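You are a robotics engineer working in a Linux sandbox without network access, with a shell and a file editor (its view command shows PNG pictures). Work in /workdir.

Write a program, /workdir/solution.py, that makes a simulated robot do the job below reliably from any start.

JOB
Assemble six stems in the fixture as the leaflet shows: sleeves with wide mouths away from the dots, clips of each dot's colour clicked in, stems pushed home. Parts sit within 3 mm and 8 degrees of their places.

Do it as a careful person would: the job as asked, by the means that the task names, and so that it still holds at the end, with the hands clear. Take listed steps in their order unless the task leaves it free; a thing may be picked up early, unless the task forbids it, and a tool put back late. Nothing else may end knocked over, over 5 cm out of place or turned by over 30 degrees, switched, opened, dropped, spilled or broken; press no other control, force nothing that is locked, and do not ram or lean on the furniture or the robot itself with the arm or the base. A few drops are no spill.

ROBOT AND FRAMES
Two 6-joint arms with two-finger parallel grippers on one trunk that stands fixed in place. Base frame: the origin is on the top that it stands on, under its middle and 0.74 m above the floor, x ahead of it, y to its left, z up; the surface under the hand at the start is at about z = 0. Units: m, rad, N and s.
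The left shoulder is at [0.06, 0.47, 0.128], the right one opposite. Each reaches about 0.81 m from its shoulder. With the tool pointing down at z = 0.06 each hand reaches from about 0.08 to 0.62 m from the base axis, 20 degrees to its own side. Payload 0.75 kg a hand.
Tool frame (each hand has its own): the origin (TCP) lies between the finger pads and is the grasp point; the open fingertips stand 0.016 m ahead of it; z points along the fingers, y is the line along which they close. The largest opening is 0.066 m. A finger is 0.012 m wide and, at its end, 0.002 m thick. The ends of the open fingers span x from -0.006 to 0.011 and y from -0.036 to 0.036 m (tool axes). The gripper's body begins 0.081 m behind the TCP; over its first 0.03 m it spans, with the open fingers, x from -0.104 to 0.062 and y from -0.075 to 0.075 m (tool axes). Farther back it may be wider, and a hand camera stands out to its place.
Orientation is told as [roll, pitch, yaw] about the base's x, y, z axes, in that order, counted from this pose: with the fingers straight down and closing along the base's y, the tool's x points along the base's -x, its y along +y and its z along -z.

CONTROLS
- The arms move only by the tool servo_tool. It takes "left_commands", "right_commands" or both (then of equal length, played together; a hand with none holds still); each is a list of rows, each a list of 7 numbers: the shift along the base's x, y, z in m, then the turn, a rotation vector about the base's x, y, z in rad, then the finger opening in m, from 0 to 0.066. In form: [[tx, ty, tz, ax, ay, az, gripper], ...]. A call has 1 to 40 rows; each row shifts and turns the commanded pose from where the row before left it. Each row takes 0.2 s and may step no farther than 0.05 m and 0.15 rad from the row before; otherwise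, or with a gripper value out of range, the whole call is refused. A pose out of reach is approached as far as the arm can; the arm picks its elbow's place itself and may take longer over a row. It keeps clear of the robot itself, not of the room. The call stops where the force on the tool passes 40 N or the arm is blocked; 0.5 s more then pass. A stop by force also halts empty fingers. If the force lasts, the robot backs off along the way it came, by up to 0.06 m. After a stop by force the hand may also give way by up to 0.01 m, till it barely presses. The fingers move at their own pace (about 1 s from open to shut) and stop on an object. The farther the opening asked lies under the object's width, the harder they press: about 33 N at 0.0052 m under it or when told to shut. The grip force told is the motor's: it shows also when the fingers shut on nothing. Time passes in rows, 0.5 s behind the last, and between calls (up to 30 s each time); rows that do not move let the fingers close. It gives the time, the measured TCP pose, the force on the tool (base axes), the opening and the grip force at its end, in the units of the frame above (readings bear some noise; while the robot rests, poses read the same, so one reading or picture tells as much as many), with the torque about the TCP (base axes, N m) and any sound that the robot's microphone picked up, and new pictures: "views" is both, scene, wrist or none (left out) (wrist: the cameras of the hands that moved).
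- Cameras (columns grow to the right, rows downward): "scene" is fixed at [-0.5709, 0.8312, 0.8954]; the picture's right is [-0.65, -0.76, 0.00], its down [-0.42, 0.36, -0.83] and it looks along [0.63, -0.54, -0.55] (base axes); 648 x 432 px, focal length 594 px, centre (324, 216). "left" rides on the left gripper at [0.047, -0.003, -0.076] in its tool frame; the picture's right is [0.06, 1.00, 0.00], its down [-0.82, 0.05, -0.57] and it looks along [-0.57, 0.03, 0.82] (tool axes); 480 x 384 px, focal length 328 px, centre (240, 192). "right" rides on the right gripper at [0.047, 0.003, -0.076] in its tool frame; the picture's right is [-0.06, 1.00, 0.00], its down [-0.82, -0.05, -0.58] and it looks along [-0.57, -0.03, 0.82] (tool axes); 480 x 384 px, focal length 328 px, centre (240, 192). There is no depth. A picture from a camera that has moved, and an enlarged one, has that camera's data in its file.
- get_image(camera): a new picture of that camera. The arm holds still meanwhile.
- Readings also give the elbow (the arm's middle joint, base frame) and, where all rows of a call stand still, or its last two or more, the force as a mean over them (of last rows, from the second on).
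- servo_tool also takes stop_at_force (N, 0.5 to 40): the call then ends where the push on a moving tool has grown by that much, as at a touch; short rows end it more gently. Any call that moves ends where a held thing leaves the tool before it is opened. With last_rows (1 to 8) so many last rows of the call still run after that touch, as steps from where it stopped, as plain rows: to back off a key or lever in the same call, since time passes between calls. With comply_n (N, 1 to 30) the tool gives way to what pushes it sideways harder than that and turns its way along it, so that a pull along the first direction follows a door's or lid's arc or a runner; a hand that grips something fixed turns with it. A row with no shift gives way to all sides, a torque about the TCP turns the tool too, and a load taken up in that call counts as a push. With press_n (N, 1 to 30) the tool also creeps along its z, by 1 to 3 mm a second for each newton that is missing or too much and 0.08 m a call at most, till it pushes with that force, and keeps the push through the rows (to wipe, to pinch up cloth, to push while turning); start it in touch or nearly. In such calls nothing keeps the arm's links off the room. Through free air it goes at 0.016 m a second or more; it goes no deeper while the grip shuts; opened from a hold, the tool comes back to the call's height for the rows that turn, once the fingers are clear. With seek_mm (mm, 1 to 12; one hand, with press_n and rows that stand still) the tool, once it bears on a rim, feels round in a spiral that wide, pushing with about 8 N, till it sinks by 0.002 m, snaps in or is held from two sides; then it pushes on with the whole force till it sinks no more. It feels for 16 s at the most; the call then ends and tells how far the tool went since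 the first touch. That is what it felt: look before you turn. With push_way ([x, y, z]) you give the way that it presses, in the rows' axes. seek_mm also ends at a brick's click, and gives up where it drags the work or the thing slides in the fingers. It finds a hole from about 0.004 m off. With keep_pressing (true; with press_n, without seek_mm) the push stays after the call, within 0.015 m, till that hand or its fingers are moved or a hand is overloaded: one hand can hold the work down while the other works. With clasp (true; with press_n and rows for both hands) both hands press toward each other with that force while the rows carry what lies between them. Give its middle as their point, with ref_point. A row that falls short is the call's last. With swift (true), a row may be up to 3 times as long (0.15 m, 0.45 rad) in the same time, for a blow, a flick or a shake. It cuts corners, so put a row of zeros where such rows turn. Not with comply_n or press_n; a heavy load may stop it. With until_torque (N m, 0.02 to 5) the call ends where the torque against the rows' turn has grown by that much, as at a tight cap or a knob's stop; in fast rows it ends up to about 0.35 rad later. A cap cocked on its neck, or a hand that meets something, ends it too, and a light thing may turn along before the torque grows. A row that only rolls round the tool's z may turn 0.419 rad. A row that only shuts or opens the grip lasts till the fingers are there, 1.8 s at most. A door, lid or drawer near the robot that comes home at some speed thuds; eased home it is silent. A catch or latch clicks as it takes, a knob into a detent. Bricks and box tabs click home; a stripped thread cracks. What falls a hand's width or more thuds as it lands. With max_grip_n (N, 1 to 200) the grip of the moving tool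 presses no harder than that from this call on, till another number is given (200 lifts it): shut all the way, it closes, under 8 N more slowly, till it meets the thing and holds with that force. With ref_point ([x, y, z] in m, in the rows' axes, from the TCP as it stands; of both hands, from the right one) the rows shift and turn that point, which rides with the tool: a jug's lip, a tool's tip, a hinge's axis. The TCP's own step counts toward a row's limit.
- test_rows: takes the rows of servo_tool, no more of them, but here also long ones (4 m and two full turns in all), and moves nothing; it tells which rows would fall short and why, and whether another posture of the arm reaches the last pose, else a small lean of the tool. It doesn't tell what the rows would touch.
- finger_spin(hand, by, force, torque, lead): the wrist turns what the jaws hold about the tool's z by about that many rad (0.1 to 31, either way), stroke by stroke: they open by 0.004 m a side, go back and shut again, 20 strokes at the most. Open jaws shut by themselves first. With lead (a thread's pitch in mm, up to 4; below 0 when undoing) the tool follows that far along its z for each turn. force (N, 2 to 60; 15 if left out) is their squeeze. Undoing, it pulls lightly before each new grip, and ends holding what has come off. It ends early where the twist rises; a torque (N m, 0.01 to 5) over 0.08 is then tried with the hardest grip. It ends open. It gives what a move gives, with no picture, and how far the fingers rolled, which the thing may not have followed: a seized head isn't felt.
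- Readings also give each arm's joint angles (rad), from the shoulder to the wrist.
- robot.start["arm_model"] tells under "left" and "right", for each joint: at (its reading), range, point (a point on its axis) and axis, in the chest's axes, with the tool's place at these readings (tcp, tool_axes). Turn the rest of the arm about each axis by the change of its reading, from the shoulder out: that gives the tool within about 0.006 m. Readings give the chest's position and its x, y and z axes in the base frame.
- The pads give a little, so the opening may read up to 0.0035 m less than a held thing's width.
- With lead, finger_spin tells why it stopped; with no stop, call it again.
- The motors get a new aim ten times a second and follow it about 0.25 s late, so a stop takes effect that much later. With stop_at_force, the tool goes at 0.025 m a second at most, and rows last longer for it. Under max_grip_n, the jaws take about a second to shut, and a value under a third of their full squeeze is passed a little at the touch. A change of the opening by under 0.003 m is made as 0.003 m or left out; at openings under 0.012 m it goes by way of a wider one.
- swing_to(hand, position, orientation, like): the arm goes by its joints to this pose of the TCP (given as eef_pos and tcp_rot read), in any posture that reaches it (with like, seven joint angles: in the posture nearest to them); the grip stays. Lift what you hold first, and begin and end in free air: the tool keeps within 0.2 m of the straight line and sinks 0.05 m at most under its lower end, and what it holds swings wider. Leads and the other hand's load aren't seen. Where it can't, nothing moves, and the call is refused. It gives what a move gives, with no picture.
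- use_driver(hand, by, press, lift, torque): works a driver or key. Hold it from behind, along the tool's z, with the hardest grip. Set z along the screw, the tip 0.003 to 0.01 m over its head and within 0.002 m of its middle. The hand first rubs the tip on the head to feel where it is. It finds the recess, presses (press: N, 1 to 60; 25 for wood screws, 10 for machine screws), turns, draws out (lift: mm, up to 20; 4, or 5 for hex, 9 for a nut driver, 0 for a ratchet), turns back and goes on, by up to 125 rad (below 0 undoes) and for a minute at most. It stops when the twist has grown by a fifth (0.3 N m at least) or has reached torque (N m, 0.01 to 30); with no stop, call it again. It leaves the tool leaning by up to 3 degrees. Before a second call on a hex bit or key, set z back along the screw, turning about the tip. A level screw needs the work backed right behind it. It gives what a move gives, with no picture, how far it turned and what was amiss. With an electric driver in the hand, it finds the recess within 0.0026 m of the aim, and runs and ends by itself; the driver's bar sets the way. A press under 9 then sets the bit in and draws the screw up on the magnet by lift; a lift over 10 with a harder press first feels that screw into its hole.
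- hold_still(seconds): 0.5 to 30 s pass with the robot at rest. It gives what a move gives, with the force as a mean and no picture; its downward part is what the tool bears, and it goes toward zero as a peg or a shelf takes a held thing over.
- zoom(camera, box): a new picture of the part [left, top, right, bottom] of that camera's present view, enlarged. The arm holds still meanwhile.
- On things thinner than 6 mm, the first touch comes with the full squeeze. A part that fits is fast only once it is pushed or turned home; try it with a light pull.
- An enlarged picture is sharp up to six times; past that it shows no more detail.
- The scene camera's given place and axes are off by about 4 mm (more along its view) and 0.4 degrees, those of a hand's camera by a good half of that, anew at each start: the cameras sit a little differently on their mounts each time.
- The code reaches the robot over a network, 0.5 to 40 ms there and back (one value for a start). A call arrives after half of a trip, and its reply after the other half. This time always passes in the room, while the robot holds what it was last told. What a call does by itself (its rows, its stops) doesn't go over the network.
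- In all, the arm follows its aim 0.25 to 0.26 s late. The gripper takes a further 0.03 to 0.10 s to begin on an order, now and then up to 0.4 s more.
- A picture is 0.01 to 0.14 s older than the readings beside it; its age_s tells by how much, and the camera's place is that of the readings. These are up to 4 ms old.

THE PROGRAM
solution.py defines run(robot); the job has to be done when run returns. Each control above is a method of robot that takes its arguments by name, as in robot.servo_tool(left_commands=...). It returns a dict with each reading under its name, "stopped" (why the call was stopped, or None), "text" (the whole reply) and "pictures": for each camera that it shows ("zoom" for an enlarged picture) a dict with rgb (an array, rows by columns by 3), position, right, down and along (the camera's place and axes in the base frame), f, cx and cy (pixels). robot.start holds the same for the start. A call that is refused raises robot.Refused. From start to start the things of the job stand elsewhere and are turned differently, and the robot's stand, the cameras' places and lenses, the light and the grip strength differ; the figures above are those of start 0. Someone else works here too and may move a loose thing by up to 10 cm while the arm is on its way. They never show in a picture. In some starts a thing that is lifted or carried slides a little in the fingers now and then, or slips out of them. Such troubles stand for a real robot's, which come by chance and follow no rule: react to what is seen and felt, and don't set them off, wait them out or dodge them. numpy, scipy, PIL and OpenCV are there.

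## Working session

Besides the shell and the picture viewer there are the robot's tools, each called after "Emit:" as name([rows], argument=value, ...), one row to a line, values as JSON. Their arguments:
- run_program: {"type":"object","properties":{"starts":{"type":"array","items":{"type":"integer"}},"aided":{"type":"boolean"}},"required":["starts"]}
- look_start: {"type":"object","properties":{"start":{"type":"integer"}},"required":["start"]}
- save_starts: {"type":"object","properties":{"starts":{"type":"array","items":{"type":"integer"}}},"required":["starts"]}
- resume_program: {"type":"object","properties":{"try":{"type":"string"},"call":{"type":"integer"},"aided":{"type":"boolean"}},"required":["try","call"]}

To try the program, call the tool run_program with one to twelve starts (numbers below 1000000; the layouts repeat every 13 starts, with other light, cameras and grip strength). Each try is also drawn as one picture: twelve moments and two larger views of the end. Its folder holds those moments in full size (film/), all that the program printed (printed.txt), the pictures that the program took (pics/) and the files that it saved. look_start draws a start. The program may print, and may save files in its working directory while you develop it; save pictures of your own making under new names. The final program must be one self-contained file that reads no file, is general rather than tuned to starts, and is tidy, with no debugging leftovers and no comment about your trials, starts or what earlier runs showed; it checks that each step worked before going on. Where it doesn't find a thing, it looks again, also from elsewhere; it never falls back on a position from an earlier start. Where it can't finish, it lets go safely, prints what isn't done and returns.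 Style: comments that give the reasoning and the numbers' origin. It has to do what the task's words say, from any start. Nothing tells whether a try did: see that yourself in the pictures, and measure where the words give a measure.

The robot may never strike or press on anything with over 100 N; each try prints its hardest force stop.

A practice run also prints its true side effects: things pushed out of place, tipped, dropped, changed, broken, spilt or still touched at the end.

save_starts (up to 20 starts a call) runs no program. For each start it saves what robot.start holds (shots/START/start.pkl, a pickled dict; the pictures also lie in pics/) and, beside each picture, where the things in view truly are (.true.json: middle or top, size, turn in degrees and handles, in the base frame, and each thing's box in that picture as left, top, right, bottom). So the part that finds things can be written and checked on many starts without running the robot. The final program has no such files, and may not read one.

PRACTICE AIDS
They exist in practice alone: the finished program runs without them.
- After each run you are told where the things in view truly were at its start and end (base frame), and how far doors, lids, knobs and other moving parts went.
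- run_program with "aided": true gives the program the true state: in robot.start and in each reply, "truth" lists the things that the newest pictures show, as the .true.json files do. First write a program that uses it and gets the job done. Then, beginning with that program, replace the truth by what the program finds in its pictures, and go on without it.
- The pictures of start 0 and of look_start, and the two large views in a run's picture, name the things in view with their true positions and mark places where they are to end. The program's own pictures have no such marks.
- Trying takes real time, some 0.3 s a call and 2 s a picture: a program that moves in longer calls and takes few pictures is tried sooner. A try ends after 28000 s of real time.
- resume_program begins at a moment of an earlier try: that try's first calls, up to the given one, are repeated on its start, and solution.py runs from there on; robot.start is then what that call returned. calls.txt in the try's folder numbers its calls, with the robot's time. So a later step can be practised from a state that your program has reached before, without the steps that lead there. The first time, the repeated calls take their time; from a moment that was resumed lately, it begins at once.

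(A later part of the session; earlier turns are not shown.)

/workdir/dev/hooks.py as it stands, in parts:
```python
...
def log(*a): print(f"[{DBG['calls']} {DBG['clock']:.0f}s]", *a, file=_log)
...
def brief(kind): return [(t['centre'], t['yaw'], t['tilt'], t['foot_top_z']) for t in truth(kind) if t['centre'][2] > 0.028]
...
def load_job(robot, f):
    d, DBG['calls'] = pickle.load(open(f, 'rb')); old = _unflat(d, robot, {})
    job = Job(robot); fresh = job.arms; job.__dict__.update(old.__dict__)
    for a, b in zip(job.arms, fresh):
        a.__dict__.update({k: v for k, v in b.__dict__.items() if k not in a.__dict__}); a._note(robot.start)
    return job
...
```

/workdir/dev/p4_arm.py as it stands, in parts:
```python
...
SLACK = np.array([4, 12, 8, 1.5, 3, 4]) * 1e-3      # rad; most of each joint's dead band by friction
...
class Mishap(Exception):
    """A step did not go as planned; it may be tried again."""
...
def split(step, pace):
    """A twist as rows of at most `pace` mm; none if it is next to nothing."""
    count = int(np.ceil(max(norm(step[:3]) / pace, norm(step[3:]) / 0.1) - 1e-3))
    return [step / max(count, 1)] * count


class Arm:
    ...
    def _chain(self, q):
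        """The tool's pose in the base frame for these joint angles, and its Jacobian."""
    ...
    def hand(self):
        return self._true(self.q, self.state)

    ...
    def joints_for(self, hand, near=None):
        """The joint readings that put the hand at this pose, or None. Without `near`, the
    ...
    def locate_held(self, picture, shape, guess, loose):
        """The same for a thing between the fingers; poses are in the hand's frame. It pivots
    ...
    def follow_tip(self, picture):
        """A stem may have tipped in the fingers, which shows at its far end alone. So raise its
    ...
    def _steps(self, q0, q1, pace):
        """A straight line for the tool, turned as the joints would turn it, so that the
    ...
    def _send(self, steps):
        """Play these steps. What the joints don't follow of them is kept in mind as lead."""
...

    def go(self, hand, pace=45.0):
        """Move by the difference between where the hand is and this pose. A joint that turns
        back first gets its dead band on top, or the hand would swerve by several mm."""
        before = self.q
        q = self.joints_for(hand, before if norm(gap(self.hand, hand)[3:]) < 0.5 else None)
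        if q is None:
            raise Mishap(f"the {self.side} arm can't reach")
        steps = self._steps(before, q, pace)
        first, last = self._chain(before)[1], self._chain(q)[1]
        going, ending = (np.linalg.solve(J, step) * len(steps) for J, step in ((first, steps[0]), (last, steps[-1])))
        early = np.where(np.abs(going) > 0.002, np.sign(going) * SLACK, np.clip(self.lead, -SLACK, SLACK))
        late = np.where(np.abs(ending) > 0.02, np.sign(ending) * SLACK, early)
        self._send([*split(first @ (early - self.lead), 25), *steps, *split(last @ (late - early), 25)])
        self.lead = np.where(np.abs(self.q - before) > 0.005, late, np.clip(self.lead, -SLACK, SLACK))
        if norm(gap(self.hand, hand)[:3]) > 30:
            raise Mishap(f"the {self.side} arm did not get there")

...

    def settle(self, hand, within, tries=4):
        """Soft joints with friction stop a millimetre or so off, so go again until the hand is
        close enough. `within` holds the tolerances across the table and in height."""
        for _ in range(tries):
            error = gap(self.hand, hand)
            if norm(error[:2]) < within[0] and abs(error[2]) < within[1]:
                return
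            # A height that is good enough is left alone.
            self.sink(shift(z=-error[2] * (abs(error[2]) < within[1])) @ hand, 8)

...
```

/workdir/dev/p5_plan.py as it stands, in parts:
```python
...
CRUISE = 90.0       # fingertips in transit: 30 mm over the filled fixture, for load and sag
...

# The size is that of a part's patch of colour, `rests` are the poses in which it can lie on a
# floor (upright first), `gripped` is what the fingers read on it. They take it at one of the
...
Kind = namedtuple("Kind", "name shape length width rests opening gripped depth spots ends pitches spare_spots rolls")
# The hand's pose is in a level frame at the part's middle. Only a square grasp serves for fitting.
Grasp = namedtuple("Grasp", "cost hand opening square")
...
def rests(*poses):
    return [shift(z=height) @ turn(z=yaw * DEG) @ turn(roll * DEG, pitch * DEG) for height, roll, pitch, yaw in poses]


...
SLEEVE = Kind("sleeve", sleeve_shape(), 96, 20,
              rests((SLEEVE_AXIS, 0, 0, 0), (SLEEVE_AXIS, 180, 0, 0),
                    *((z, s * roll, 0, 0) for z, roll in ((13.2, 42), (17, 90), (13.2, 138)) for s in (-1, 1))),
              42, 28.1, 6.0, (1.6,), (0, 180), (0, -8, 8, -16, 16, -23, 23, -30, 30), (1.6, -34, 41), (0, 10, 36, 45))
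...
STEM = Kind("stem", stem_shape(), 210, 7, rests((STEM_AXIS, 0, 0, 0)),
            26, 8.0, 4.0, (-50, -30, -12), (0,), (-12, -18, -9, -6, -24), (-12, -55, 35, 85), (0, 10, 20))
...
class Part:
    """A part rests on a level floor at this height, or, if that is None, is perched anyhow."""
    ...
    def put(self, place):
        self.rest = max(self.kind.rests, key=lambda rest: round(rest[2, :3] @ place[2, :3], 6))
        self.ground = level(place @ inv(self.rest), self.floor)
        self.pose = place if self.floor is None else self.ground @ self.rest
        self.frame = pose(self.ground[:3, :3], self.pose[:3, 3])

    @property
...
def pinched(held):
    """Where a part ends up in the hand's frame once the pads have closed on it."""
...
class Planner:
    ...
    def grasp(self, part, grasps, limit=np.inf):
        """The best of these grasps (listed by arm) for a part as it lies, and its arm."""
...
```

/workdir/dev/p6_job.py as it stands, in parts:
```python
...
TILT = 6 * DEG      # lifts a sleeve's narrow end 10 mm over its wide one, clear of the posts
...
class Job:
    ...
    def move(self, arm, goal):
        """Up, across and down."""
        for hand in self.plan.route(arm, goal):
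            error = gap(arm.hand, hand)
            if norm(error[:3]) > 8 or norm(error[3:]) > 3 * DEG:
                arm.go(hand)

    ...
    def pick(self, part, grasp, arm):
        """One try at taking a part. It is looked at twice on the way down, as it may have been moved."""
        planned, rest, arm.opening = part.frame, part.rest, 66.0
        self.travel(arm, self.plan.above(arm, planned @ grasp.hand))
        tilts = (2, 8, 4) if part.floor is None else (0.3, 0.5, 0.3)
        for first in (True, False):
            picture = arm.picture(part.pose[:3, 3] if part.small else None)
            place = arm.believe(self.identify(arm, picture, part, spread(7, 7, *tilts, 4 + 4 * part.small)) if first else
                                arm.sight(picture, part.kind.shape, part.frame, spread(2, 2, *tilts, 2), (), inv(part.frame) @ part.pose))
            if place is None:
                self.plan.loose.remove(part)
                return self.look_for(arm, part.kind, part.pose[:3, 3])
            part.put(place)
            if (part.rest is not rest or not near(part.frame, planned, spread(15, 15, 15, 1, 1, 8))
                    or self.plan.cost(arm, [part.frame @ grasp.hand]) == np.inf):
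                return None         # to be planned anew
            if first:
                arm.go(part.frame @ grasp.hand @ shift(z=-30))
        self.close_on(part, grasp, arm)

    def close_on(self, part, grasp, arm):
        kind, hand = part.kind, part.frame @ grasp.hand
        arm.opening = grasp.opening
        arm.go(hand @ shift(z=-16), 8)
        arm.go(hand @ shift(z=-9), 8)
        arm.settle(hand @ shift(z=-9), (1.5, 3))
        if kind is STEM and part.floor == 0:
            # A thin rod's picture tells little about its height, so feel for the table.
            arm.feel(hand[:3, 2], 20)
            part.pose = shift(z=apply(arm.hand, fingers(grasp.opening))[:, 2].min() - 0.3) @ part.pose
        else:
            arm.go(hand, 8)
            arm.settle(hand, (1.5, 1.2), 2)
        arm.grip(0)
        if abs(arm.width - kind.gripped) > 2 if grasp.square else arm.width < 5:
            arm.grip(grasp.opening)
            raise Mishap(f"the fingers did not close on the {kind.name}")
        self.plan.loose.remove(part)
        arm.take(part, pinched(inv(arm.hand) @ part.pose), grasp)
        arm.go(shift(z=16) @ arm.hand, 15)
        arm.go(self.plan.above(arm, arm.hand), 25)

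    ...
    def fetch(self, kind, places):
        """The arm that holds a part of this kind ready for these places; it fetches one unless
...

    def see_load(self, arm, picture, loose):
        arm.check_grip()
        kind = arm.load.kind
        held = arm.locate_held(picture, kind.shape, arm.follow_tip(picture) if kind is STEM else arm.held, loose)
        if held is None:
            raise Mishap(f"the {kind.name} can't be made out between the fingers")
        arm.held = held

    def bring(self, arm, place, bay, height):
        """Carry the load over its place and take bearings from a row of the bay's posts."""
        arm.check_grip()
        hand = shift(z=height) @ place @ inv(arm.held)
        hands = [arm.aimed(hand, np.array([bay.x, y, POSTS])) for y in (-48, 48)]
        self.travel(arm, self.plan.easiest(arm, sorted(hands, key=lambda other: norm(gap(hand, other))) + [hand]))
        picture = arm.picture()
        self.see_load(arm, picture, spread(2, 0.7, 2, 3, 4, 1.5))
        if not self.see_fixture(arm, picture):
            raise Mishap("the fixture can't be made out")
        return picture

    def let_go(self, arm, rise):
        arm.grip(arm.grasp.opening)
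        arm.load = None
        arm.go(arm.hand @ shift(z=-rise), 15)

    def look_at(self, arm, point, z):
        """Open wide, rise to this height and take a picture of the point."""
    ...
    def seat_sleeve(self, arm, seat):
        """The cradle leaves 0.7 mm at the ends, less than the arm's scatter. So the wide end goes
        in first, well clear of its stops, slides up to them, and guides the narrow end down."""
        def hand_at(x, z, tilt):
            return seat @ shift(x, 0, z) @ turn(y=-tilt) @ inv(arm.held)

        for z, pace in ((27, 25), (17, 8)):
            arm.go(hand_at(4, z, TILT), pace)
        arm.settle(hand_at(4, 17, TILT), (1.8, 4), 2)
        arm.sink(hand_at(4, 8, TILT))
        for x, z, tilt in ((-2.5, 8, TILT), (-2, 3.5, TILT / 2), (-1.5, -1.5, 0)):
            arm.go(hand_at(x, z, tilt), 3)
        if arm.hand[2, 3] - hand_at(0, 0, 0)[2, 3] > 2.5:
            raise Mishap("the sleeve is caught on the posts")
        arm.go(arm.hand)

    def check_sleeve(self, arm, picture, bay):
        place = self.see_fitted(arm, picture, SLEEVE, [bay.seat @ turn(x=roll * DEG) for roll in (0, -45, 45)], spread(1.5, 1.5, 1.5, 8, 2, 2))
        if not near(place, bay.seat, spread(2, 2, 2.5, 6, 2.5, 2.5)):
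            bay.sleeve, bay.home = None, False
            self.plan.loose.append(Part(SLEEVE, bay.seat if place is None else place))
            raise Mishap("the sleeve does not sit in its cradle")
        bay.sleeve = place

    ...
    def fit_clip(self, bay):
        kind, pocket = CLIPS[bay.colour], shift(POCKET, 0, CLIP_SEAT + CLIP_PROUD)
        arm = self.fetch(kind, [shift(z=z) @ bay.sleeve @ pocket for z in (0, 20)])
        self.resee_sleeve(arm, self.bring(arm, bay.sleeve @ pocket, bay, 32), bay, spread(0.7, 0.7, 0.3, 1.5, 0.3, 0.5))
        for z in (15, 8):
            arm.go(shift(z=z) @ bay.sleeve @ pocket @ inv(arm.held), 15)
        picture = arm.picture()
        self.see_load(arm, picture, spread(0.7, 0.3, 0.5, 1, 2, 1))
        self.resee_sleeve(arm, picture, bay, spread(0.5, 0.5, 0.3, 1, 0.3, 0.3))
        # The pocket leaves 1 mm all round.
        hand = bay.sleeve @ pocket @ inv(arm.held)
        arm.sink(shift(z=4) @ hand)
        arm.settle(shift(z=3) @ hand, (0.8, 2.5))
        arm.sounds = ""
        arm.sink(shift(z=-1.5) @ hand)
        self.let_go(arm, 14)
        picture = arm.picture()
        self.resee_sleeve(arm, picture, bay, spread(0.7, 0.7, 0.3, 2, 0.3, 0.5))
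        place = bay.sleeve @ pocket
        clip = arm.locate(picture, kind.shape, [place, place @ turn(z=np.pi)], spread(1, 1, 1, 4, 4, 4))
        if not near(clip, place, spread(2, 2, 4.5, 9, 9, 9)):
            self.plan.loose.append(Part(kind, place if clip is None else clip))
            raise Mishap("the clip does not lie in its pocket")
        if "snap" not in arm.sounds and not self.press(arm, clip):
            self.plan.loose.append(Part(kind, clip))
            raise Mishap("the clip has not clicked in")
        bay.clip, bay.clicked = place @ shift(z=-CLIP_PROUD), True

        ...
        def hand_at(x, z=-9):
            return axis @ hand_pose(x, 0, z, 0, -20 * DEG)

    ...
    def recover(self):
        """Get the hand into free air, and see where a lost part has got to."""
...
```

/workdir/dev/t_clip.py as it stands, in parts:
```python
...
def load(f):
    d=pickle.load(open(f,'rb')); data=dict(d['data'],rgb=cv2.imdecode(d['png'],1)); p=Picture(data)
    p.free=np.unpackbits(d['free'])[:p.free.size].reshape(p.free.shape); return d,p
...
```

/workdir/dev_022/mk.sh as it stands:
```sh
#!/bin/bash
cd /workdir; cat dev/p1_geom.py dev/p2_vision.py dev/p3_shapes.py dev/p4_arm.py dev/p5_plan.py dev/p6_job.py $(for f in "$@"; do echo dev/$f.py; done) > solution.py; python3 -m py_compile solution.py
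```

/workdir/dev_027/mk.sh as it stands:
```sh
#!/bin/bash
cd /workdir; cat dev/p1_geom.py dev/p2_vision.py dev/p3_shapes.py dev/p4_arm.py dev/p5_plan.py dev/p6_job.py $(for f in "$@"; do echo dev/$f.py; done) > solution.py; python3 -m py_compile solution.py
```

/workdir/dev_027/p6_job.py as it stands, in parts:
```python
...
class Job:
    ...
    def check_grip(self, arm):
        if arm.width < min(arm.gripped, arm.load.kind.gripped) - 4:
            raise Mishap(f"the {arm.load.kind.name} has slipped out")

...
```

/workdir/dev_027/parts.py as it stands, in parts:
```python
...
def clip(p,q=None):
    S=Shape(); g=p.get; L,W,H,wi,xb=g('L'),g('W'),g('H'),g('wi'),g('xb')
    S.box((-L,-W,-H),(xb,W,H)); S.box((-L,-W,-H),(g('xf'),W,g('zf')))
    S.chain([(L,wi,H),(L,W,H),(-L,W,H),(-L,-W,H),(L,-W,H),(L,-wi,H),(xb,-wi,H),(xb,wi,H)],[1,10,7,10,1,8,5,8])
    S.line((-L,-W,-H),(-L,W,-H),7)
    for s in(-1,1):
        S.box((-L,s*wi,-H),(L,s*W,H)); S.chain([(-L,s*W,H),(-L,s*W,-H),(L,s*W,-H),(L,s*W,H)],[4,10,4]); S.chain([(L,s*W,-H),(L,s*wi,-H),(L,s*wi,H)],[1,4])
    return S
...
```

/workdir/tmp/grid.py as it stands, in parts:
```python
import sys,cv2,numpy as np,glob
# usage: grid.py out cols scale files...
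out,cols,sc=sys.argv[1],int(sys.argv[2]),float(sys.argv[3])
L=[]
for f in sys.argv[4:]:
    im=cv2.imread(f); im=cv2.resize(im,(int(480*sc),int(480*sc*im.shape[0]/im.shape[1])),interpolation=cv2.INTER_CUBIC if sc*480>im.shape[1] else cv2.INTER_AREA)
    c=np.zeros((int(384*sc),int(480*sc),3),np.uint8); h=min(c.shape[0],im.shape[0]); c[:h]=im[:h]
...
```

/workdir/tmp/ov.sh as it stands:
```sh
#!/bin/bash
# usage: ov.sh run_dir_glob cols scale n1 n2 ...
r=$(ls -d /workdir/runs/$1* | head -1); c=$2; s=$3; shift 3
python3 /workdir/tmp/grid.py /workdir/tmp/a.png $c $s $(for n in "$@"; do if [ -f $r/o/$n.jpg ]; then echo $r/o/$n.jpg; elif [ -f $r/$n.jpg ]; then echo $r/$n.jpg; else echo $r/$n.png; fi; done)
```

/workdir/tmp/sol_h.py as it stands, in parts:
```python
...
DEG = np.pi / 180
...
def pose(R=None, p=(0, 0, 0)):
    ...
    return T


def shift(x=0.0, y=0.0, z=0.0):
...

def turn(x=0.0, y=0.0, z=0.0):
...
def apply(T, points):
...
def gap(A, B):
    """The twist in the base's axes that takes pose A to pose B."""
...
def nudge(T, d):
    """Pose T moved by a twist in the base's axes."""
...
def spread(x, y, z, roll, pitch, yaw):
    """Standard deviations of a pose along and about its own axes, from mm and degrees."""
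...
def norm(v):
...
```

```bash
cd /workdir; grep "RESULT\|MISHAP" runs/031_start8/log.txt | cut -c1-170; awk '/RESULT/{n++} n==1' runs/031_start8/log.txt | grep -v match | cut -c1-130 | sed -n 2,30p
```

```text
[92 164s] RESULT 0 0 0 True (-120.3,0.0,42.5|0.2,0.0,-90.2) w28.0 [([0.195, 0.003, 0.043], -90.0, 1, [0.03, 0.057])]
[104 176s] RESULT 0 2 0 True (-120.2,-0.3,43.4|0.2,0.3,-90.4) w27.8 [([0.196, 0.002, 0.044], -90.0, 2, [0.03, 0.058])]
[116 189s] RESULT 0 -2 0 True (-119.7,1.0,43.2|-0.1,0.4,-89.9) w27.8 [([0.196, 0.003, 0.044], -90.0, 2, [0.03, 0.058])]
[128 201s] RESULT 0 0 2 True (-119.5,0.3,44.1|-0.2,0.0,-89.8) w27.8 [([0.196, 0.003, 0.045], -90.0, 2, [0.031, 0.058])]
[140 214s] RESULT 0 0 -2 True (-120.9,0.4,42.9|-0.1,0.2,-90.0) w27.8 [([0.195, 0.003, 0.043], -90.0, 1, [0.03, 0.057])]
[152 226s] RESULT 0 2 2 True (-120.0,-0.1,43.2|-0.2,0.3,-89.9) w27.8 [([0.196, 0.003, 0.043], -90.0, 0, [0.031, 0.056])]
[164 239s] RESULT 0 -2 -2 True (-120.2,1.8,43.3|-0.0,0.4,-90.4) w26.8 [([0.196, 0.003, 0.044], -90.0, 5, [0.029, 0.058])]
[176 251s] RESULT 0 -2 2 True (-118.4,2.1,43.0|-0.3,0.2,-90.2) w24.2 [([0.197, 0.003, 0.044], -90.0, 21, [0.026, 0.062])]
[188 264s] RESULT 0 2 -2 True (-121.7,-0.2,43.8|-0.3,0.6,-90.2) w24.2 [([0.194, 0.003, 0.044], -90.0, 20, [0.027, 0.062])]
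[200 277s] RESULT 5 0 0 True (122.1,0.3,44.2|0.1,0.3,-89.9) w24.4 [([0.437, 0.002, 0.044], -90.0, 19, [0.027, 0.062])]
[213 291s] RESULT 5 2 2 True (121.9,-0.1,44.3|0.3,0.0,-90.2) w24.4 [([0.437, 0.002, 0.045], -90.0, 25, [0.026, 0.063])]
[227 306s] RESULT 5 -2 -2 True (122.1,0.3,44.2|0.4,0.2,-90.4) w24.4 [([0.437, 0.002, 0.045], -90.0, 25, [0.026, 0.063])]
[239 319s] RESULT 5 -2 2 True (122.3,0.5,44.0|-0.1,-0.1,-89.8) w24.4 [([0.438, 0.003, 0.045], -90.0, 26, [0.026, 0.063])]
[253 334s] RESULT 5 2 -2 True (118.1,-0.3,44.8|0.4,0.4,-90.1) w24.4 [([0.433, 0.002, 0.045], -90.0, 28, [0.026, 0.065])]
[265 347s] RESULT 3 0 0 True (26.0,0.0,43.9|0.2,0.7,-90.4) w24.2 [([0.341, 0.002, 0.045], -90.0, 26, [0.026, 0.063])]
[277 360s] RESULT 3 2 2 True (26.3,-0.2,44.1|-0.1,0.4,-89.9) w24.2 [([0.342, 0.003, 0.044], -90.0, 26, [0.026, 0.063])]
[289 372s] RESULT 3 -2 -2 True (24.3,1.2,44.0|0.3,-0.0,-89.7) w24.4 [([0.34, 0.003, 0.044], -88.0, 25, [0.026, 0.063])]
[302 386s] RESULT 3 -2 2 True (26.5,2.1,43.3|-0.3,0.6,-90.0) w24.4 [([0.342, 0.003, 0.044], -90.0, 29, [0.025, 0.064])]
[314 398s] RESULT 3 2 -2 True (22.0,0.1,44.4|0.4,0.5,-90.3) w24.4 [([0.338, 0.003, 0.045], -90.0, 31, [0.025, 0.064])]
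[93 165s]   r 4 [ 1.7  4.4 25.2] g0  -> [196.5   4.2  63.9] F [-0.4, -4.4, -5.9] w28.0 
[93 165s]   go (-120.3,3.5,56.6|0.4,-23.7,89.8) off [ 2.5  0.5 -9.7]
[94 166s]   r 3 [ -0.7 -23.7  38.2] g0  -> [195.4  -7.9 117. ] F [1.4, 4.4, -1.3] w27.8 
[94 166s]   go (-117.4,-14.7,90.0|0.8,-23.4,89.4) off [-1.9  7.1  9.5]
[95 168s]   r 3 [  0.7  54.2 -19.4] g0  -> [199.6  40.3 102.2] F [-1.2, -8.0, -1.0] w27.8 
[95 168s]   go (-116.3,39.5,86.3|0.5,-17.6,89.9) off [ 1.2 -0.8 -1.2]
[96 168s]   held (-0.8,0.0,6.8|0.5,-23.6,179.9) -> (-0.9,-0.1,6.9|-1.8,-27.0,179.8)
[96 168s]   located (0.0,0.0,0.0|0.0,0.0,0.0) score 0.84 hand (-115.3,38.7,85.6|0.5,-17.4,90.0)
[97 170s]   r 3 [ -2.4 -45.4 -14.3] g0  -> [193.4   0.5  83.5] F [1.2, 8.7, -1.0] w27.8 
[97 170s]   go (-119.9,-2.7,63.4|-2.0,-21.0,91.0) off [-0.9  2.1  2.9]
[98 171s]   r 3 [  0.1  -3.  -24.7] g0  -> [194.2  -2.4  70.8] F [0.3, 0.7, 1.8] w27.8 
[98 171s]   go (-119.9,-2.7,53.4|-2.0,-21.0,91.0) off [ 0.1 -0.6  0.3]
[99 172s]   r 3 [-0.1  0.6 -9.4] g0  -> [194.6  -1.   60.7] F [-0.6, 1.8, 2.8] w27.8 
[99 172s]   go (-119.9,-2.7,44.4|-1.9,-21.5,91.1) off [ 0.6  0.8 -0.7]
[100 173s]   r 3 [-1.8 10.5  5.5] g0  -> [195.3   3.6  61.4] F [-2.4, -6.6, -0.6] w27.8 
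[100 173s]   go (-119.9,3.8,44.4|-2.0,-21.0,91.0) off [ 1.3 -1.3  0. ]
[101 174s]   r 3 [ 1.2 -3.1  2.4] g0  -> [193.4   4.   56. ] F [2.6, 8.0, -1.5] w27.8 
[101 174s]   go (-119.9,3.6,40.1|-2.0,-24.0,91.1) off [-0.4  0.  -0.9]
[102 175s]   r 2 [ 0.  -1.  -4.1] g0  -> [193.1   3.2  54.2] F [1.3, 7.0, -1.3] w27.8 
[102 175s]   go (-119.9,3.4,35.3|-2.1,-27.0,91.1) off [-0.3  0.2  2.3]
[103 176s]   r 1 [0. 0. 0.] g0  -> [193.2   3.2  54.3] F [0.8, 6.9, 0.7] w27.8 
[103 176s]   go (-120.2,3.6,37.6|-2.2,-27.2,90.8) off [0.1 0.  0.1]
```

```bash
cd /workdir; awk '/RESULT/{n++} n==6||n==7' runs/031_start8/log.txt | grep "   r \|held\|RESULT" | cut -c1-130; tmp/ov.sh 031_start8 3 0.8 156 168 180 192 204 257; ls runs/031_start8/o | tr '\n' ' ' | sed 's/[0-9]*.pkl//g'
```

```text
[152 226s] RESULT 0 2 2 True (-120.0,-0.1,43.2|-0.2,0.3,-89.9) w27.8 [([0.196, 0.003, 0.043], -90.0, 0, [0.031, 0.056])]
[153 228s]   r 4 [ 1.5  4.  24.7] g0  -> [200.6   3.6  70.1] F [-0.5, -0.1, -4.0] w27.8 
[154 229s]   r 3 [  1.5 -30.2  29.7] g0  -> [204.6 -20.9 107.2] F [2.2, 5.0, -3.1] w27.8 
[155 230s]   r 3 [ -4.5  53.4 -11.4] g0  -> [201.7  26.3  99.3] F [-2.5, -7.4, -0.9] w27.6 
[156 230s]   held (-2.7,0.1,9.4|5.3,-35.1,179.4) -> (-2.0,0.2,9.9|11.0,-35.6,179.6)
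[157 232s]   r 3 [ -5.9 -27.6 -15.6] g0  -> [192.2   2.1  77.7] F [3.6, 8.3, -1.3] w27.6 
[158 233s]   r 3 [  0.2  -0.8 -22.7] g0  -> [194.    2.   66.1] F [0.2, 1.0, 2.8] w27.6 
[159 234s]   r 3 [-1.1  0.4 -8.5] g0  -> [193.3   2.4  58. ] F [0.2, 1.5, 3.3] w27.6 
[160 236s]   r 4 [-1.8 11.2  4.5] g0  -> [195.1   5.   55.1] F [-4.2, -14.8, 1.5] w27.4 
[161 237s]   r 3 [-3.5  0.8  5.1] g0  -> [194.5   4.9  51.4] F [3.4, -5.1, 2.1] w27.2 
[162 238s]   r 3 [ 1.3  1.2 -3. ] g0  -> [193.8   5.5  50.8] F [1.0, -12.0, 6.2] w26.8 
[163 239s]   r 1 [0. 0. 0.] g0  -> [193.8   5.5  50.8] F [-0.2, -10.4, 3.3] w26.8 
[164 239s] RESULT 0 -2 -2 True (-120.2,1.8,43.3|-0.0,0.4,-90.4) w26.8 [([0.196, 0.003, 0.044], -90.0, 5, [0.029, 0.058])]
[165 240s]   r 4 [ 1.8  4.6 25.3] g0  -> [195.    7.   59.3] F [-0.1, -9.4, -7.8] w24.4 
[166 242s]   r 4 [  7.3 -37.6  40. ] g0  -> [198.2 -13.4 119.8] F [3.7, 6.4, -1.9] w24.4 
[167 243s]   r 3 [  7.2  44.6 -25.5] g0  -> [207.3  24.   98.8] F [-3.2, -6.8, -1.1] w24.4 
[168 243s]   held (-2.0,0.2,9.9|11.0,-35.6,179.6) -> (-3.9,0.0,11.2|9.9,-40.4,179.0)
[169 245s]   r 3 [ -8.6 -23.3 -14.6] g0  -> [197.3   4.3  78.3] F [3.8, 7.3, -1.4] w24.4 
[170 246s]   r 3 [ -4.6  -0.3 -22.9] g0  -> [196.9   3.9  67. ] F [0.0, 0.1, 2.6] w24.4 
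[171 247s]   r 3 [-1.1  0.4 -8.9] g0  -> [195.4   4.5  58. ] F [0.8, 1.4, 2.8] w24.4 
[172 248s]   r 4 [ 2.7 11.   5.3] g0  -> [196.4   7.5  57.1] F [-4.8, -16.2, 2.5] w24.4 
[173 250s]   r 3 [ 0.4 -3.3 -8.6] g0  -> [195.6   7.1  52.3] F [-0.3, -11.5, 11.4] w24.2 
[174 251s]   r 2 [-0.6  2.  -3.4] g0  -> [194.7   7.7  51. ] F [-2.7, -21.0, 17.3] w24.4 
[175 251s]   r 1 [0. 0. 0.] g0  -> [194.7   7.7  51. ] F [-3.1, -19.3, 15.4] w24.2 
108.jpg  120.jpg  132.jpg  144.jpg  156.jpg  168.jpg  180.jpg  192.jpg  204.jpg  217.jpg  231.jpg  243.jpg  257.jpg  269.jpg  281.jpg  293.jpg  306.jpg  74.jpg  76.jpg  84.jpg  96.jpg  
```

View /workdir/tmp/a.png

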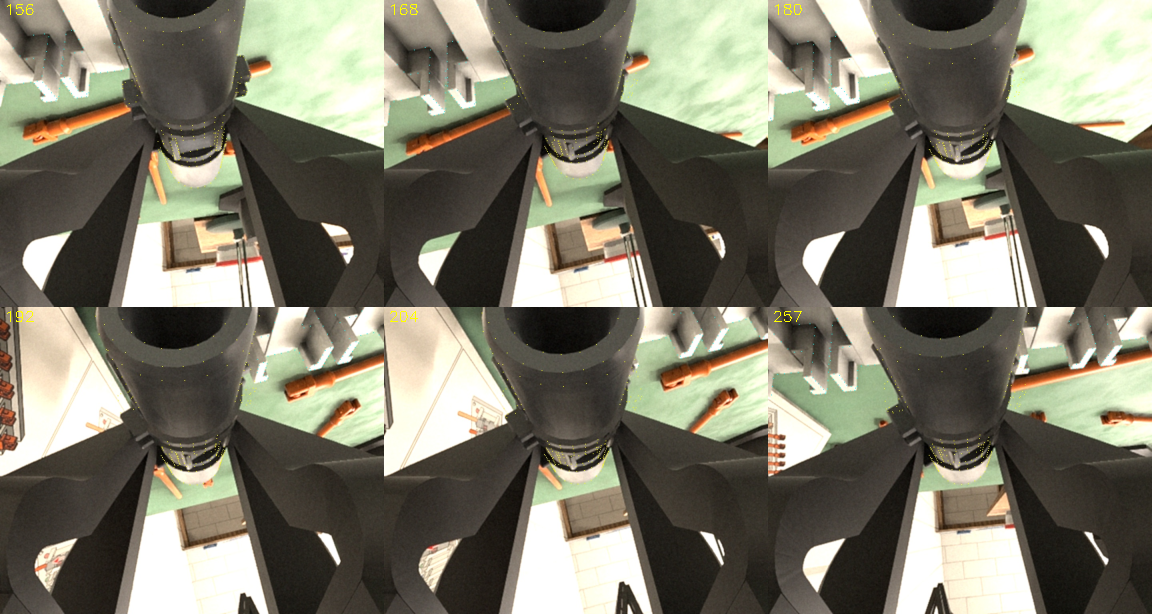

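```bash
cd /workdir; python3 - <<'E'
p='dev/p6_job.py'; s=open(p).read()
old=s[s.index("    def see_load("):s.index("    def bring(")]
new='''    def see_load(self, arm, picture, loose):
        arm.check_grip()
        kind, arm.held = arm.load.kind, pinched(arm.held)
        if not kind.fits(arm.width):
            arm.grasp = arm.grasp._replace(square=False)
            raise Mishap(f"the {kind.name} has turned in the fingers")
        held = arm.locate_held(picture, kind.shape, arm.follow_tip(picture) if kind is STEM else arm.held, loose)
        if held is None:
            raise Mishap(f"the {kind.name} can't be made out between the fingers")
        arm.held = held

'''
s=s.replace(old,new)
s=s.replace("if abs(arm.width - kind.gripped) > 2 if grasp.square else arm.width < 5:","if not (kind.fits(arm.width) if grasp.square else arm.holding):")
s=s.replace("spread(2, 0.7, 2, 3, 4, 1.5))","spread(2, 0.7, 2, 1, 4, 1.5))")
s=s.replace("spread(15, 15, 15, 1, 1, 8)","spread(15, 15, 15, 8, 8, 8)")
open(p,'w').write(s)
p='dev/p5_plan.py'; s=open(p).read()
old=s[s.index("# The size is that of a part's patch"):s.index("# The hand's pose is in a level frame")]
new='''
class Kind(namedtuple("Kind", "name shape length width rests opening gripped depth spots ends pitches spare_spots rolls")):
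    """The size is that of a part's patch of colour, `rests` are the poses in which it can lie on
    a floor (upright first), `gripped` is what the fingers read on it. They take it at one of the
    `spots` along it, their lowest corner `depth` under its axis, at one of the `pitches`. Just
    to move it, any of the `spare_spots` and `rolls` will do."""

    def fits(self, width):
        return abs(width - self.gripped) < 2


'''
s=s.replace(old,new).replace("# The hand's pose is in a level frame at the part's middle.","# The hand's pose is in the part's `frame`.")
s=s.replace('''        self.frame = pose(self.ground[:3, :3], self.pose[:3, 3])
''','''        # Grasps are planned in a level frame at its middle, but follow a perched part's slant.
        self.frame = pose(self.ground[:3, :3], self.pose[:3, 3])
        if self.floor is None and place[2, 2] > np.cos(35 * DEG):
            self.rest, self.frame = self.kind.rests[0], place
''')
open(p,'w').write(s)
E
cat > dev/x12.py <<'E'
def main(robot):
    job = load_job(robot, '/workdir/runs/030_start8/ck/sleeve0.pkl')
    for b, offs in ((0, [(0,0),(2,2),(-2,-2),(-2,2),(2,-2)]), (5, [(0,0),(2,2),(-2,-2),(-2,2),(2,-2)]), (3, [(2,2),(-2,-2),(-2,2),(2,-2)])):
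      bay = job.bays[b]
      for dx, dy in offs:
        try:
            arm = job.fetch(SLEEVE, [bay.seat, bay.seat @ shift(z=26) @ turn(y=-TILT)])
            job.bring(arm, bay.seat @ turn(y=-TILT), bay, 50)
            job.seat_sleeve(arm, bay.seat @ shift(dx, dy)); w = arm.width
            job.let_go(arm, 30)
            job.check_sleeve(arm, job.look_at(arm, bay.seat[:3, 3] + 20 * arm.hand[:3, 0] * (1, 1, 0), CRUISE), bay)
            job.plan.loose.append(Part(SLEEVE, bay.sleeve)); bay.sleeve = None
            log('RESULT', b, dx, dy, f'w{w:.1f}', brief('sleeve'))
        except Mishap: job.recover()
E
dev/mk.sh hooks x12
```

```text
(no output)
```

Emit:
resume_program(try="030_start8", call=71, aided=true)

```text
start 8: the program ran to its end; ended at 605 s after 325 calls; force stops 0; side effects: none; picture: runs/032_start8/film.png
truly, at the start (base frame, m): large grey sleeve middle [0.124, -0.053, 0.013], turned -92.0 degrees; thick orange stem middle [0.063, 0.258, 0.006], turned 161.0 degrees; large grey sleeve middle [0.513, -0.408, 0.013], turned 169.0 degrees; thick orange stem middle [0.483, 0.341, 0.006], turned 94.0 degrees; large grey sleeve middle [0.233, -0.137, 0.013], turned 1.0 degrees; thick orange stem middle [0.258, 0.307, 0.006], turned 86.0 degrees; large grey sleeve middle [0.412, -0.297, 0.013], turned -10.0 degrees; thick orange stem middle [0.352, 0.381, 0.006], turned -80.0 degrees; large grey sleeve middle [0.365, -0.173, 0.013], turned 132.0 degrees; thick orange stem middle [0.242, 0.121, 0.006], turned -167.0 degrees; large grey sleeve middle [-0.014, -0.213, 0.013], turned -111.0 degrees; thick orange stem middle [0.421, 0.288, 0.006], turned -90.0 degrees; clip board middle [0.211, -0.293, 0.008],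 turned -87.0 degrees; cordless inspection lamp middle [0.051, 0.739, 0.238], turned -145.0 degrees
truly, at the end (base frame, m): large grey sleeve middle [0.124, -0.053, 0.013], turned -92.0 degrees; thick orange stem middle [0.063, 0.258, 0.006], turned 161.0 degrees; large grey sleeve middle [0.513, -0.408, 0.013], turned 169.0 degrees; thick orange stem middle [0.483, 0.341, 0.006], turned 94.0 degrees; large grey sleeve middle [0.338, 0.002, 0.043], turned -90.0 degrees; thick orange stem middle [0.258, 0.307, 0.006], turned 86.0 degrees; large grey sleeve middle [0.412, -0.297, 0.013], turned -10.0 degrees; thick orange stem middle [0.352, 0.381, 0.006], turned -80.0 degrees; large grey sleeve middle [0.365, -0.173, 0.013], turned 132.0 degrees; thick orange stem middle [0.242, 0.121, 0.006], turned -167.0 degrees; large grey sleeve middle [-0.014, -0.213, 0.013], turned -111.0 degrees; thick orange stem middle [0.421, 0.288, 0.006], turned -90.0 degrees; red clip middle [0.206, -0.198, 0.02], turned -87.0 degrees; blue clip middle [0.21, -0.274, 0.02], turned -87.0 degrees; green clip middle [0.214, -0.35, 0.02], turned -87.0 degrees; blue clip middle [0.212, -0.312, 0.02], turned -87.0 degrees
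```

```bash
cd /workdir; grep "RESULT\|MISHAP\|CHOSE" runs/032_start8/log.txt | cut -c1-150
```

```text
[71 0s]  CHOSE ('sleeve', '(-83.0,-140.2,12.5|0.0,0.0,0.5)', 'right', 0.0, '(1.6,0.0,-6.0|0.0,0.0,180.0)', 'square')
[95 166s] RESULT 0 0 0 w27.8 [([0.195, 0.002, 0.043], -90.0, 0, [0.03, 0.055])]
[95 166s]  CHOSE ('sleeve', '(-119.3,0.1,43.1|0.9,-0.3,-89.9)', 'right', 0.0, '(-1.4,0.0,-4.6|0.0,-16.0,180.0)', 'square')
[118 203s] RESULT 0 2 2 w27.8 [([0.195, 0.002, 0.043], -90.0, 0, [0.03, 0.055])]
[118 203s]  CHOSE ('sleeve', '(-119.8,0.3,42.3|1.0,-0.9,-90.3)', 'right', 0.0, '(-1.4,0.0,-4.6|0.0,-16.0,180.0)', 'square')
[142 239s] RESULT 0 -2 -2 w28.0 [([0.195, 0.002, 0.043], -90.0, 0, [0.03, 0.055])]
[142 239s]  CHOSE ('sleeve', '(-120.1,0.5,42.0|0.5,-0.8,-90.2)', 'right', 0.0, '(-1.4,0.0,-4.6|0.0,-16.0,180.0)', 'square')
[165 275s] RESULT 0 -2 2 w28.0 [([0.195, 0.002, 0.043], -90.0, 0, [0.03, 0.055])]
[165 275s]  CHOSE ('sleeve', '(-119.5,0.4,42.1|0.4,-0.8,-89.9)', 'left', 0.0, '(4.6,0.0,-4.6|0.0,-16.0,0.0)', 'square')
[189 316s] MISHAP the sleeve does not sit in its cradle
[191 319s]  CHOSE ('sleeve', '(-118.6,0.2,43.7|8.5,0.3,-90.2)', 'right', 1.0, '(-3.9,0.0,-3.5|0.0,-30.0,180.0)', 'square')
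[217 363s] RESULT 5 0 0 w27.8 [([0.436, 0.002, 0.043], -90.0, 0, [0.03, 0.055])]
[217 363s]  CHOSE ('sleeve', '(120.6,0.1,42.7|0.7,-0.5,-90.0)', 'right', 0.0, '(-2.7,0.0,-4.0|0.0,23.0,0.0)', 'square')
[240 400s] RESULT 5 2 2 w27.8 [([0.435, 0.002, 0.043], -90.0, 0, [0.03, 0.055])]
[240 400s]  CHOSE ('sleeve', '(120.4,0.2,42.4|1.4,-0.6,-90.0)', 'right', 0.0, '(-2.7,0.0,-4.0|0.0,23.0,0.0)', 'square')
[264 432s] MISHAP the sleeve does not sit in its cradle
[266 434s]  CHOSE ('sleeve', '(121.2,-0.7,43.1|8.8,-0.2,-90.3)', 'right', 0.0, '(-2.7,0.0,-4.0|0.0,23.0,0.0)', 'square')
[284 460s] MISHAP the sleeve is caught on the posts
[288 463s] MISHAP the sleeve has turned in the fingers
[299 476s]  CHOSE ('sleeve', '(-22.5,-241.1,12.5|0.0,0.0,-89.7)', 'right', 0.0, '(0.1,0.0,-5.3|0.0,8.0,0.0)', 'square')
[323 504s] RESULT 3 2 2 w27.8 [([0.339, 0.002, 0.043], -90.0, 0, [0.03, 0.055])]
[323 504s]  CHOSE ('sleeve', '(24.7,0.5,42.5|1.1,0.0,-90.1)', 'right', 0.0, '(0.1,0.0,-5.3|0.0,8.0,0.0)', 'square')
[348 538s] RESULT 3 -2 -2 w27.8 [([0.339, 0.002, 0.043], -90.0, 0, [0.03, 0.055])]
[348 538s]  CHOSE ('sleeve', '(24.7,0.3,42.6|1.0,-0.1,-89.9)', 'right', 0.0, '(0.1,0.0,-5.3|0.0,8.0,0.0)', 'square')
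[371 570s] RESULT 3 -2 2 w27.8 [([0.34, 0.002, 0.043], -90.0, 0, [0.03, 0.055])]
[371 570s]  CHOSE ('sleeve', '(24.7,0.4,42.8|0.2,0.2,-90.0)', 'right', 0.0, '(0.1,0.0,-5.3|0.0,8.0,0.0)', 'square')
[396 605s] RESULT 3 2 -2 w27.8 [([0.338, 0.002, 0.043], -90.0, 0, [0.03, 0.055])]
```

```bash
cd /workdir; awk -F'[][]' '{split($2,a," "); if ((a[1]>=176 && a[1]<=190)||(a[1]>=252 && a[1]<=265)) print}' runs/032_start8/log.txt | grep -v "match fix\|located (0.0" | cut -c1-175 | sed 's/TRUTH.*\(gresle., \[\(19\|43\)[^)]*\).*/TRUTH \1/'; grep "^\[190\|^\[265\|^\[285" runs/032_start8/log.txt | grep -o "'gresle', \[\(19\|43\)[^)]*"
```

```text
[176 303s]   l 3 [ 1.6 10.9 38.4] g0  -> [195.7   5.2 105. ] F [-0.2, 0.8, -5.3] w27.8 
[176 303s]   go (-119.8,6.6,90.0|-0.1,-15.4,-89.9) off [ 1.5 -0.7  0.9]
[177 304s]   l 2 [ -3.2 -37.1 -14.9] g0  -> [196.6 -28.5  98.7] F [-2.7, 7.0, 0.0] w27.8 
[177 304s]   go (-116.5,-31.2,87.6|0.0,-22.4,-90.0) off [ 0.2  1.8 -2.7]
[178 304s]    match sleeve pic178 score 0.70 n 219 d [-0.1  0.1 -0.1 -0.5 -0.2  0.1] wh 0.70 m 108 0.16s
[178 304s]    match sleeve pic178 score 0.70 n 219 d [-0.2  0.1  0.  -0.6 -0.3  0.2] wh 0.70 m 109 0.42s
[178 304s]   held (-3.7,-0.0,6.8|-0.0,16.4,0.0) -> (-3.9,0.1,6.8|-0.5,16.2,0.2)
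[179 306s]   l 3 [ -7.2  22.4 -13.9] g0  -> [190.5 -12.1  80.8] F [3.0, -8.2, -0.7] w27.8 
[179 306s]   go (-122.1,-12.1,64.7|0.6,-22.2,-90.3) off [-0.1 -2.2  2.8]
[180 307s]   l 3 [ -0.5   3.3 -24.7] g0  -> [190.   -9.1  68.3] F [0.4, -1.8, 2.4] w27.8 
[180 307s]   go (-122.1,-12.1,54.7|0.6,-22.2,-90.3) off [-0.2  0.7  0.2]
[181 308s]   l 3 [-0.  -0.7 -9.1] g0  -> [191.  -10.8  61.5] F [1.4, -1.8, 4.0] w27.8 
[181 308s]   go (-122.1,-12.1,45.7|0.9,-22.6,-90.3) off [ 1.  -1.   2.3]
[182 310s]   l 4 [2.9 6.8 9.6] g0  -> [191.5  -5.2  60.2] F [3.1, -9.1, -1.2] w27.8 
[182 310s]   go (-122.1,-5.6,45.7|0.6,-22.2,-90.3) off [ 1.5 -2.   1.1]
[183 311s]   l 3 [ -3.8  -2.7 -12.5] g0  -> [192.7  -3.7  55.6] F [-0.3, 4.3, 1.5] w27.8 
[183 311s]   go (-122.1,-5.9,40.9|0.6,-19.2,-90.3) off [2.2 0.8 1. ]
[184 312s]   l 3 [-1.8 -2.  -6.1] g0  -> [193.   -4.5  51. ] F [0.4, 9.6, 3.6] w27.8 
[184 312s]   go (-122.1,-6.1,35.6|0.6,-16.2,-90.3) off [2.2 1.2 1.5]
[185 313s]   l 1 [0. 0. 0.] g0  -> [193.   -4.5  51. ] F [-0.1, 8.2, 3.9] w27.8 
[185 313s]   go (-119.9,-4.9,37.1|0.7,-16.3,-90.1) off [-0.  0. -0.]
[186 314s]   l 1 [0. 0. 0.] g42  -> [186.7  -3.6  45.7] F [-1.2, 7.1, 0.1] w42.0 
[187 315s]   l 3 [-1.4  8.5 35.1] g42  -> [183.7   4.4  69.1] F [0.1, 0.5, -4.0] w41.8 
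[187 315s]   go (-126.4,4.1,60.7|0.1,-15.1,-90.5) off [-3.6  0.4 -5.4]
[188 316s]   l 3 [13.1 32.  30.1] g66  -> [195.5  30.1 106.5] F [1.8, -8.5, -0.8] w66.0 
[188 316s]   go (-115.8,32.1,90.0|-0.4,-14.4,-90.7) off [-3.  -2.1  2.9]
[189 316s]    match sleeve pic189 score 0.70 n 293 d [-0.2  1.4  1.2  8.5  0.3 -0.2] wh 0.91 m 141 0.40s
[189 316s]    match sleeve pic189 score 0.55 n 264 d [  1.3   0.7   0.5 -15.9  -0.2  -1.1] wh 0.92 m 76.9 0.40s
[189 316s]    match sleeve pic189 score 0.53 n 279 d [  0.6   1.   -0.3 -17.9  -1.3   0.3] wh 0.91 m 75.8 0.40s
[189 316s]   located (-118.6,0.2,43.7|8.5,0.3,-90.2) score 0.70 hand (-119.1,30.1,92.8|-0.4,-14.6,-90.8)
[189 316s] MISHAP the sleeve does not sit in its cradle
[190 316s] TRUTH [('gresle', [124, -53, 13], -92.0, 0), ('oraste', [63, 258, 6], 161.0, 1), ('gresle', [513, -408, 13], 169.0, 0), ('oraste', [483, 341, 6], 94.0, 1), ('gresle
[252 420s]   r 3 [  0.9 -51.8   0.2] g0  -> [435.  -67.2 106.6] F [7.8, 8.4, 0.1] w27.8 
[252 420s]   go (116.7,-64.4,87.4|-0.0,17.1,-90.0) off [4.1 2.6 5.5]
[253 420s]    match sleeve pic253 score 0.69 n 310 d [-0.4  0.1 -0.1  0.3  1.  -0.3] wh 0.87 m 147 0.21s
[253 420s]    match sleeve pic253 score 0.69 n 310 d [-0.4  0.1 -0.1  0.4  1.  -0.3] wh 0.87 m 147 0.41s
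[253 420s]   held (2.2,-0.0,6.0|0.0,-23.1,-0.0) -> (1.8,0.1,5.7|0.4,-22.2,-0.3)
[254 422s]   r 4 [ -4.4  68.  -35.8] g0  -> [431.5  -4.9  80.4] F [-8.8, -10.1, -2.4] w27.8 
[254 422s]   go (117.9,1.3,64.5|-0.3,16.2,-89.8) off [-0.9 -1.3  1.8]
[255 423s]   r 3 [ -1.1  -0.1 -17. ] g0  -> [432.5  -3.8  69.7] F [1.1, 0.6, 1.8] w27.8 
[255 423s]   go (117.9,1.3,54.5|-0.3,16.2,-89.8) off [ 0.3 -0.2  1.2]
[256 425s]   r 4 [ -0.4   0.2 -10.2] g0  -> [433.   -3.3  60. ] F [1.6, 0.2, 1.9] w27.8 
[256 425s]   go (117.9,1.3,45.5|-0.1,16.1,-89.8) off [0.9 0.3 0.5]
[257 426s]   r 4 [0.5 8.4 4.6] g0  -> [433.8  -0.9  58. ] F [-10.0, -13.0, -0.1] w27.8 
[257 426s]   go (117.9,7.8,45.5|-0.3,16.2,-89.8) off [ 1.5 -3.8 -1.4]
[258 427s]   r 3 [ 1.5 -0.8  5.7] g0  -> [434.3  -1.3  54.4] F [7.0, 5.4, 2.7] w28.0 
[258 427s]   go (117.9,7.6,41.2|-0.3,19.2,-89.8) off [ 2.3 -3.4 -0.2]
[259 428s]   r 3 [-2.5  2.3 -5.3] g0  -> [434.5  -1.8  50.9] F [6.9, 2.1, 3.9] w28.0 
[259 428s]   go (117.9,7.4,36.4|-0.3,22.2,-89.8) off [ 2.8 -2.9  1.9]
[260 429s]   r 1 [0. 0. 0.] g0  -> [434.5  -1.8  50.9] F [6.1, 2.0, 3.4] w27.8 
[260 429s]   go (120.7,4.5,38.2|-0.1,22.1,-90.0) off [ 0. -0.  0.]
[261 430s]   r 1 [0. 0. 0.] g42  -> [430.6   4.5  52.3] F [0.6, -0.4, -0.8] w41.8 
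[262 431s]   r 4 [-3.7 -6.9 28.4] g42  -> [422.9   3.6  74. ] F [7.2, 9.5, -2.6] w41.8 
[262 431s]   go (116.9,-0.8,67.5|-0.3,23.2,-90.1) off [-8.1 11.1 -5.8]
[263 432s]   r 2 [ 11.2 -11.2  34. ] g66  -> [434.9 -12.3 104.4] F [0.5, 0.6, -3.8] w66.0 
[263 432s]   go (117.2,-3.7,90.0|-0.5,23.7,-89.3) off [ 3.5 -1.8  2.2]
[264 432s]    match sleeve pic264 score 0.65 n 318 d [ 0.7  1.2  0.6  8.8 -0.2 -0.2] wh 0.93 m 132 0.26s
[264 432s]    match sleeve pic264 score 0.53 n 308 d [ 0.6  0.4  1.2 13.1  0.1 -0.4] wh 0.93 m 84.2 0.24s
[264 432s]    match sleeve pic264 score 0.57 n 308 d [  0.6   1.4  -0.2 -18.5  -0.   -0.5] wh 0.93 m 95.9 0.25s
[264 432s]   located (121.2,-0.7,43.1|8.8,-0.2,-90.3) score 0.65 hand (120.7,-5.5,92.1|-0.7,24.1,-89.9)
[264 432s] MISHAP the sleeve does not sit in its cradle
[265 432s] TRUTH [('gresle', [124, -53, 13], -92.0, 0), ('oraste', [63, 258, 6], 161.0, 1), ('gresle', [513, -408, 13], 169.0, 0), ('oraste', [483, 341, 6], 94.0, 1), ('gresle
'gresle', [196, 3, 44], -90.0, 9
'gresle', [436, 1, 44], -90.0, 9
'gresle', [438, 2, 45], -90.0, 30
```

```bash
cd /workdir; python3 - <<'E'
p='dev/p4_arm.py'; s=open(p).read()
old=s[s.index("    def go(self"):s.index("    def settle(")]
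new='''    def go(self, hand, pace=45.0, touching=False):
        """Move by the difference between where the hand is and this pose. A joint that turns
        back first gets its dead band on top, or the hand would swerve by several mm. In free
        air, what is then still missing is put down to gravity; in touch it is strain, which
        the next move takes off again."""
        before = self.q
        q = self.joints_for(hand, before if norm(gap(self.hand, hand)[3:]) < 0.5 else None)
        if q is None:
            raise Mishap(f"the {self.side} arm can't reach")
        steps = self._steps(before, q, pace)
        first, last = self._chain(before)[1], self._chain(q)[1]
        going, ending = (np.linalg.solve(J, step) * len(steps) for J, step in ((first, steps[0]), (last, steps[-1])))
        early = np.where(np.abs(going) > 0.002, np.sign(going) * SLACK, np.clip(self.lead, -SLACK, SLACK))
        late = np.where(np.abs(ending) > 0.02, np.sign(ending) * SLACK, early)
        self._send([*split(first @ (early - self.lead), 25), *steps, *split(last @ (late - early), 25)])
        if not touching:
            self.lead = np.where(np.abs(self.q - before) > 0.005, late, np.clip(self.lead, -SLACK, SLACK))
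        if norm(gap(self.hand, hand)[:3]) > 30:
            raise Mishap(f"the {self.side} arm did not get there")

    def relax(self):
        """Take off all strain, lest the hand spring aside when the fingers open."""
        self._send(split(self._chain(self.q)[1] @ -self.lead, 25))

    def sink(self, hand, pace=4.0, touching=False):
        """A short, nearly vertical move. The wrist takes out the level error by tilting the hand
        a fraction of a degree, so that the big joints with their wide dead bands need not turn back."""
        now, upright = apply(self.hand, self.wrist), apply(hand, self.wrist)
        tilt = np.cross(upright - hand[:3, 3], (now - upright) * (1, 1, 0)) / norm(self.wrist) ** 2
        self.go(nudge(hand, np.r_[0, 0, 0, tilt * min(1, 1.2 * DEG / (norm(tilt) + 1e-9))]), pace, touching)

'''
s=s.replace(old,new)
open(p,'w').write(s)
p='dev/p6_job.py'; s=open(p).read()
s=s.replace('''            arm.go(hand_at(x, z, tilt), 3)
''','''            arm.go(hand_at(x, z, tilt), 3, touching=True)
''').replace('''            raise Mishap("the sleeve is caught on the posts")
        arm.go(arm.hand)
''','''            raise Mishap("the sleeve is caught on the posts")
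''').replace('''    def let_go(self, arm, rise):
''','''    def let_go(self, arm, rise):
        arm.relax()
''').replace('''        arm.sink(shift(z=-1.5) @ hand)
        self.let_go(arm, 14)''','''        arm.sink(shift(z=-1.5) @ hand, touching=True)
        self.let_go(arm, 14)''')
open(p,'w').write(s)
E
dev/mk.sh hooks x12; cat > tmp/r.sh <<'E'
#!/bin/bash
# usage: r.sh run from to -> moves between those calls
awk -F'[][]' -v a=$2 -v b=$3 '{split($2,x," "); if (x[1]>=a && x[1]<=b) print}' $(ls -d /workdir/runs/$1* | head -1)/log.txt | grep -v "match\|located (0.0\|TRUTH\|known" | cut -c1-${4:-150}
E
chmod +x tmp/r.sh
```

```text
(no output)
```

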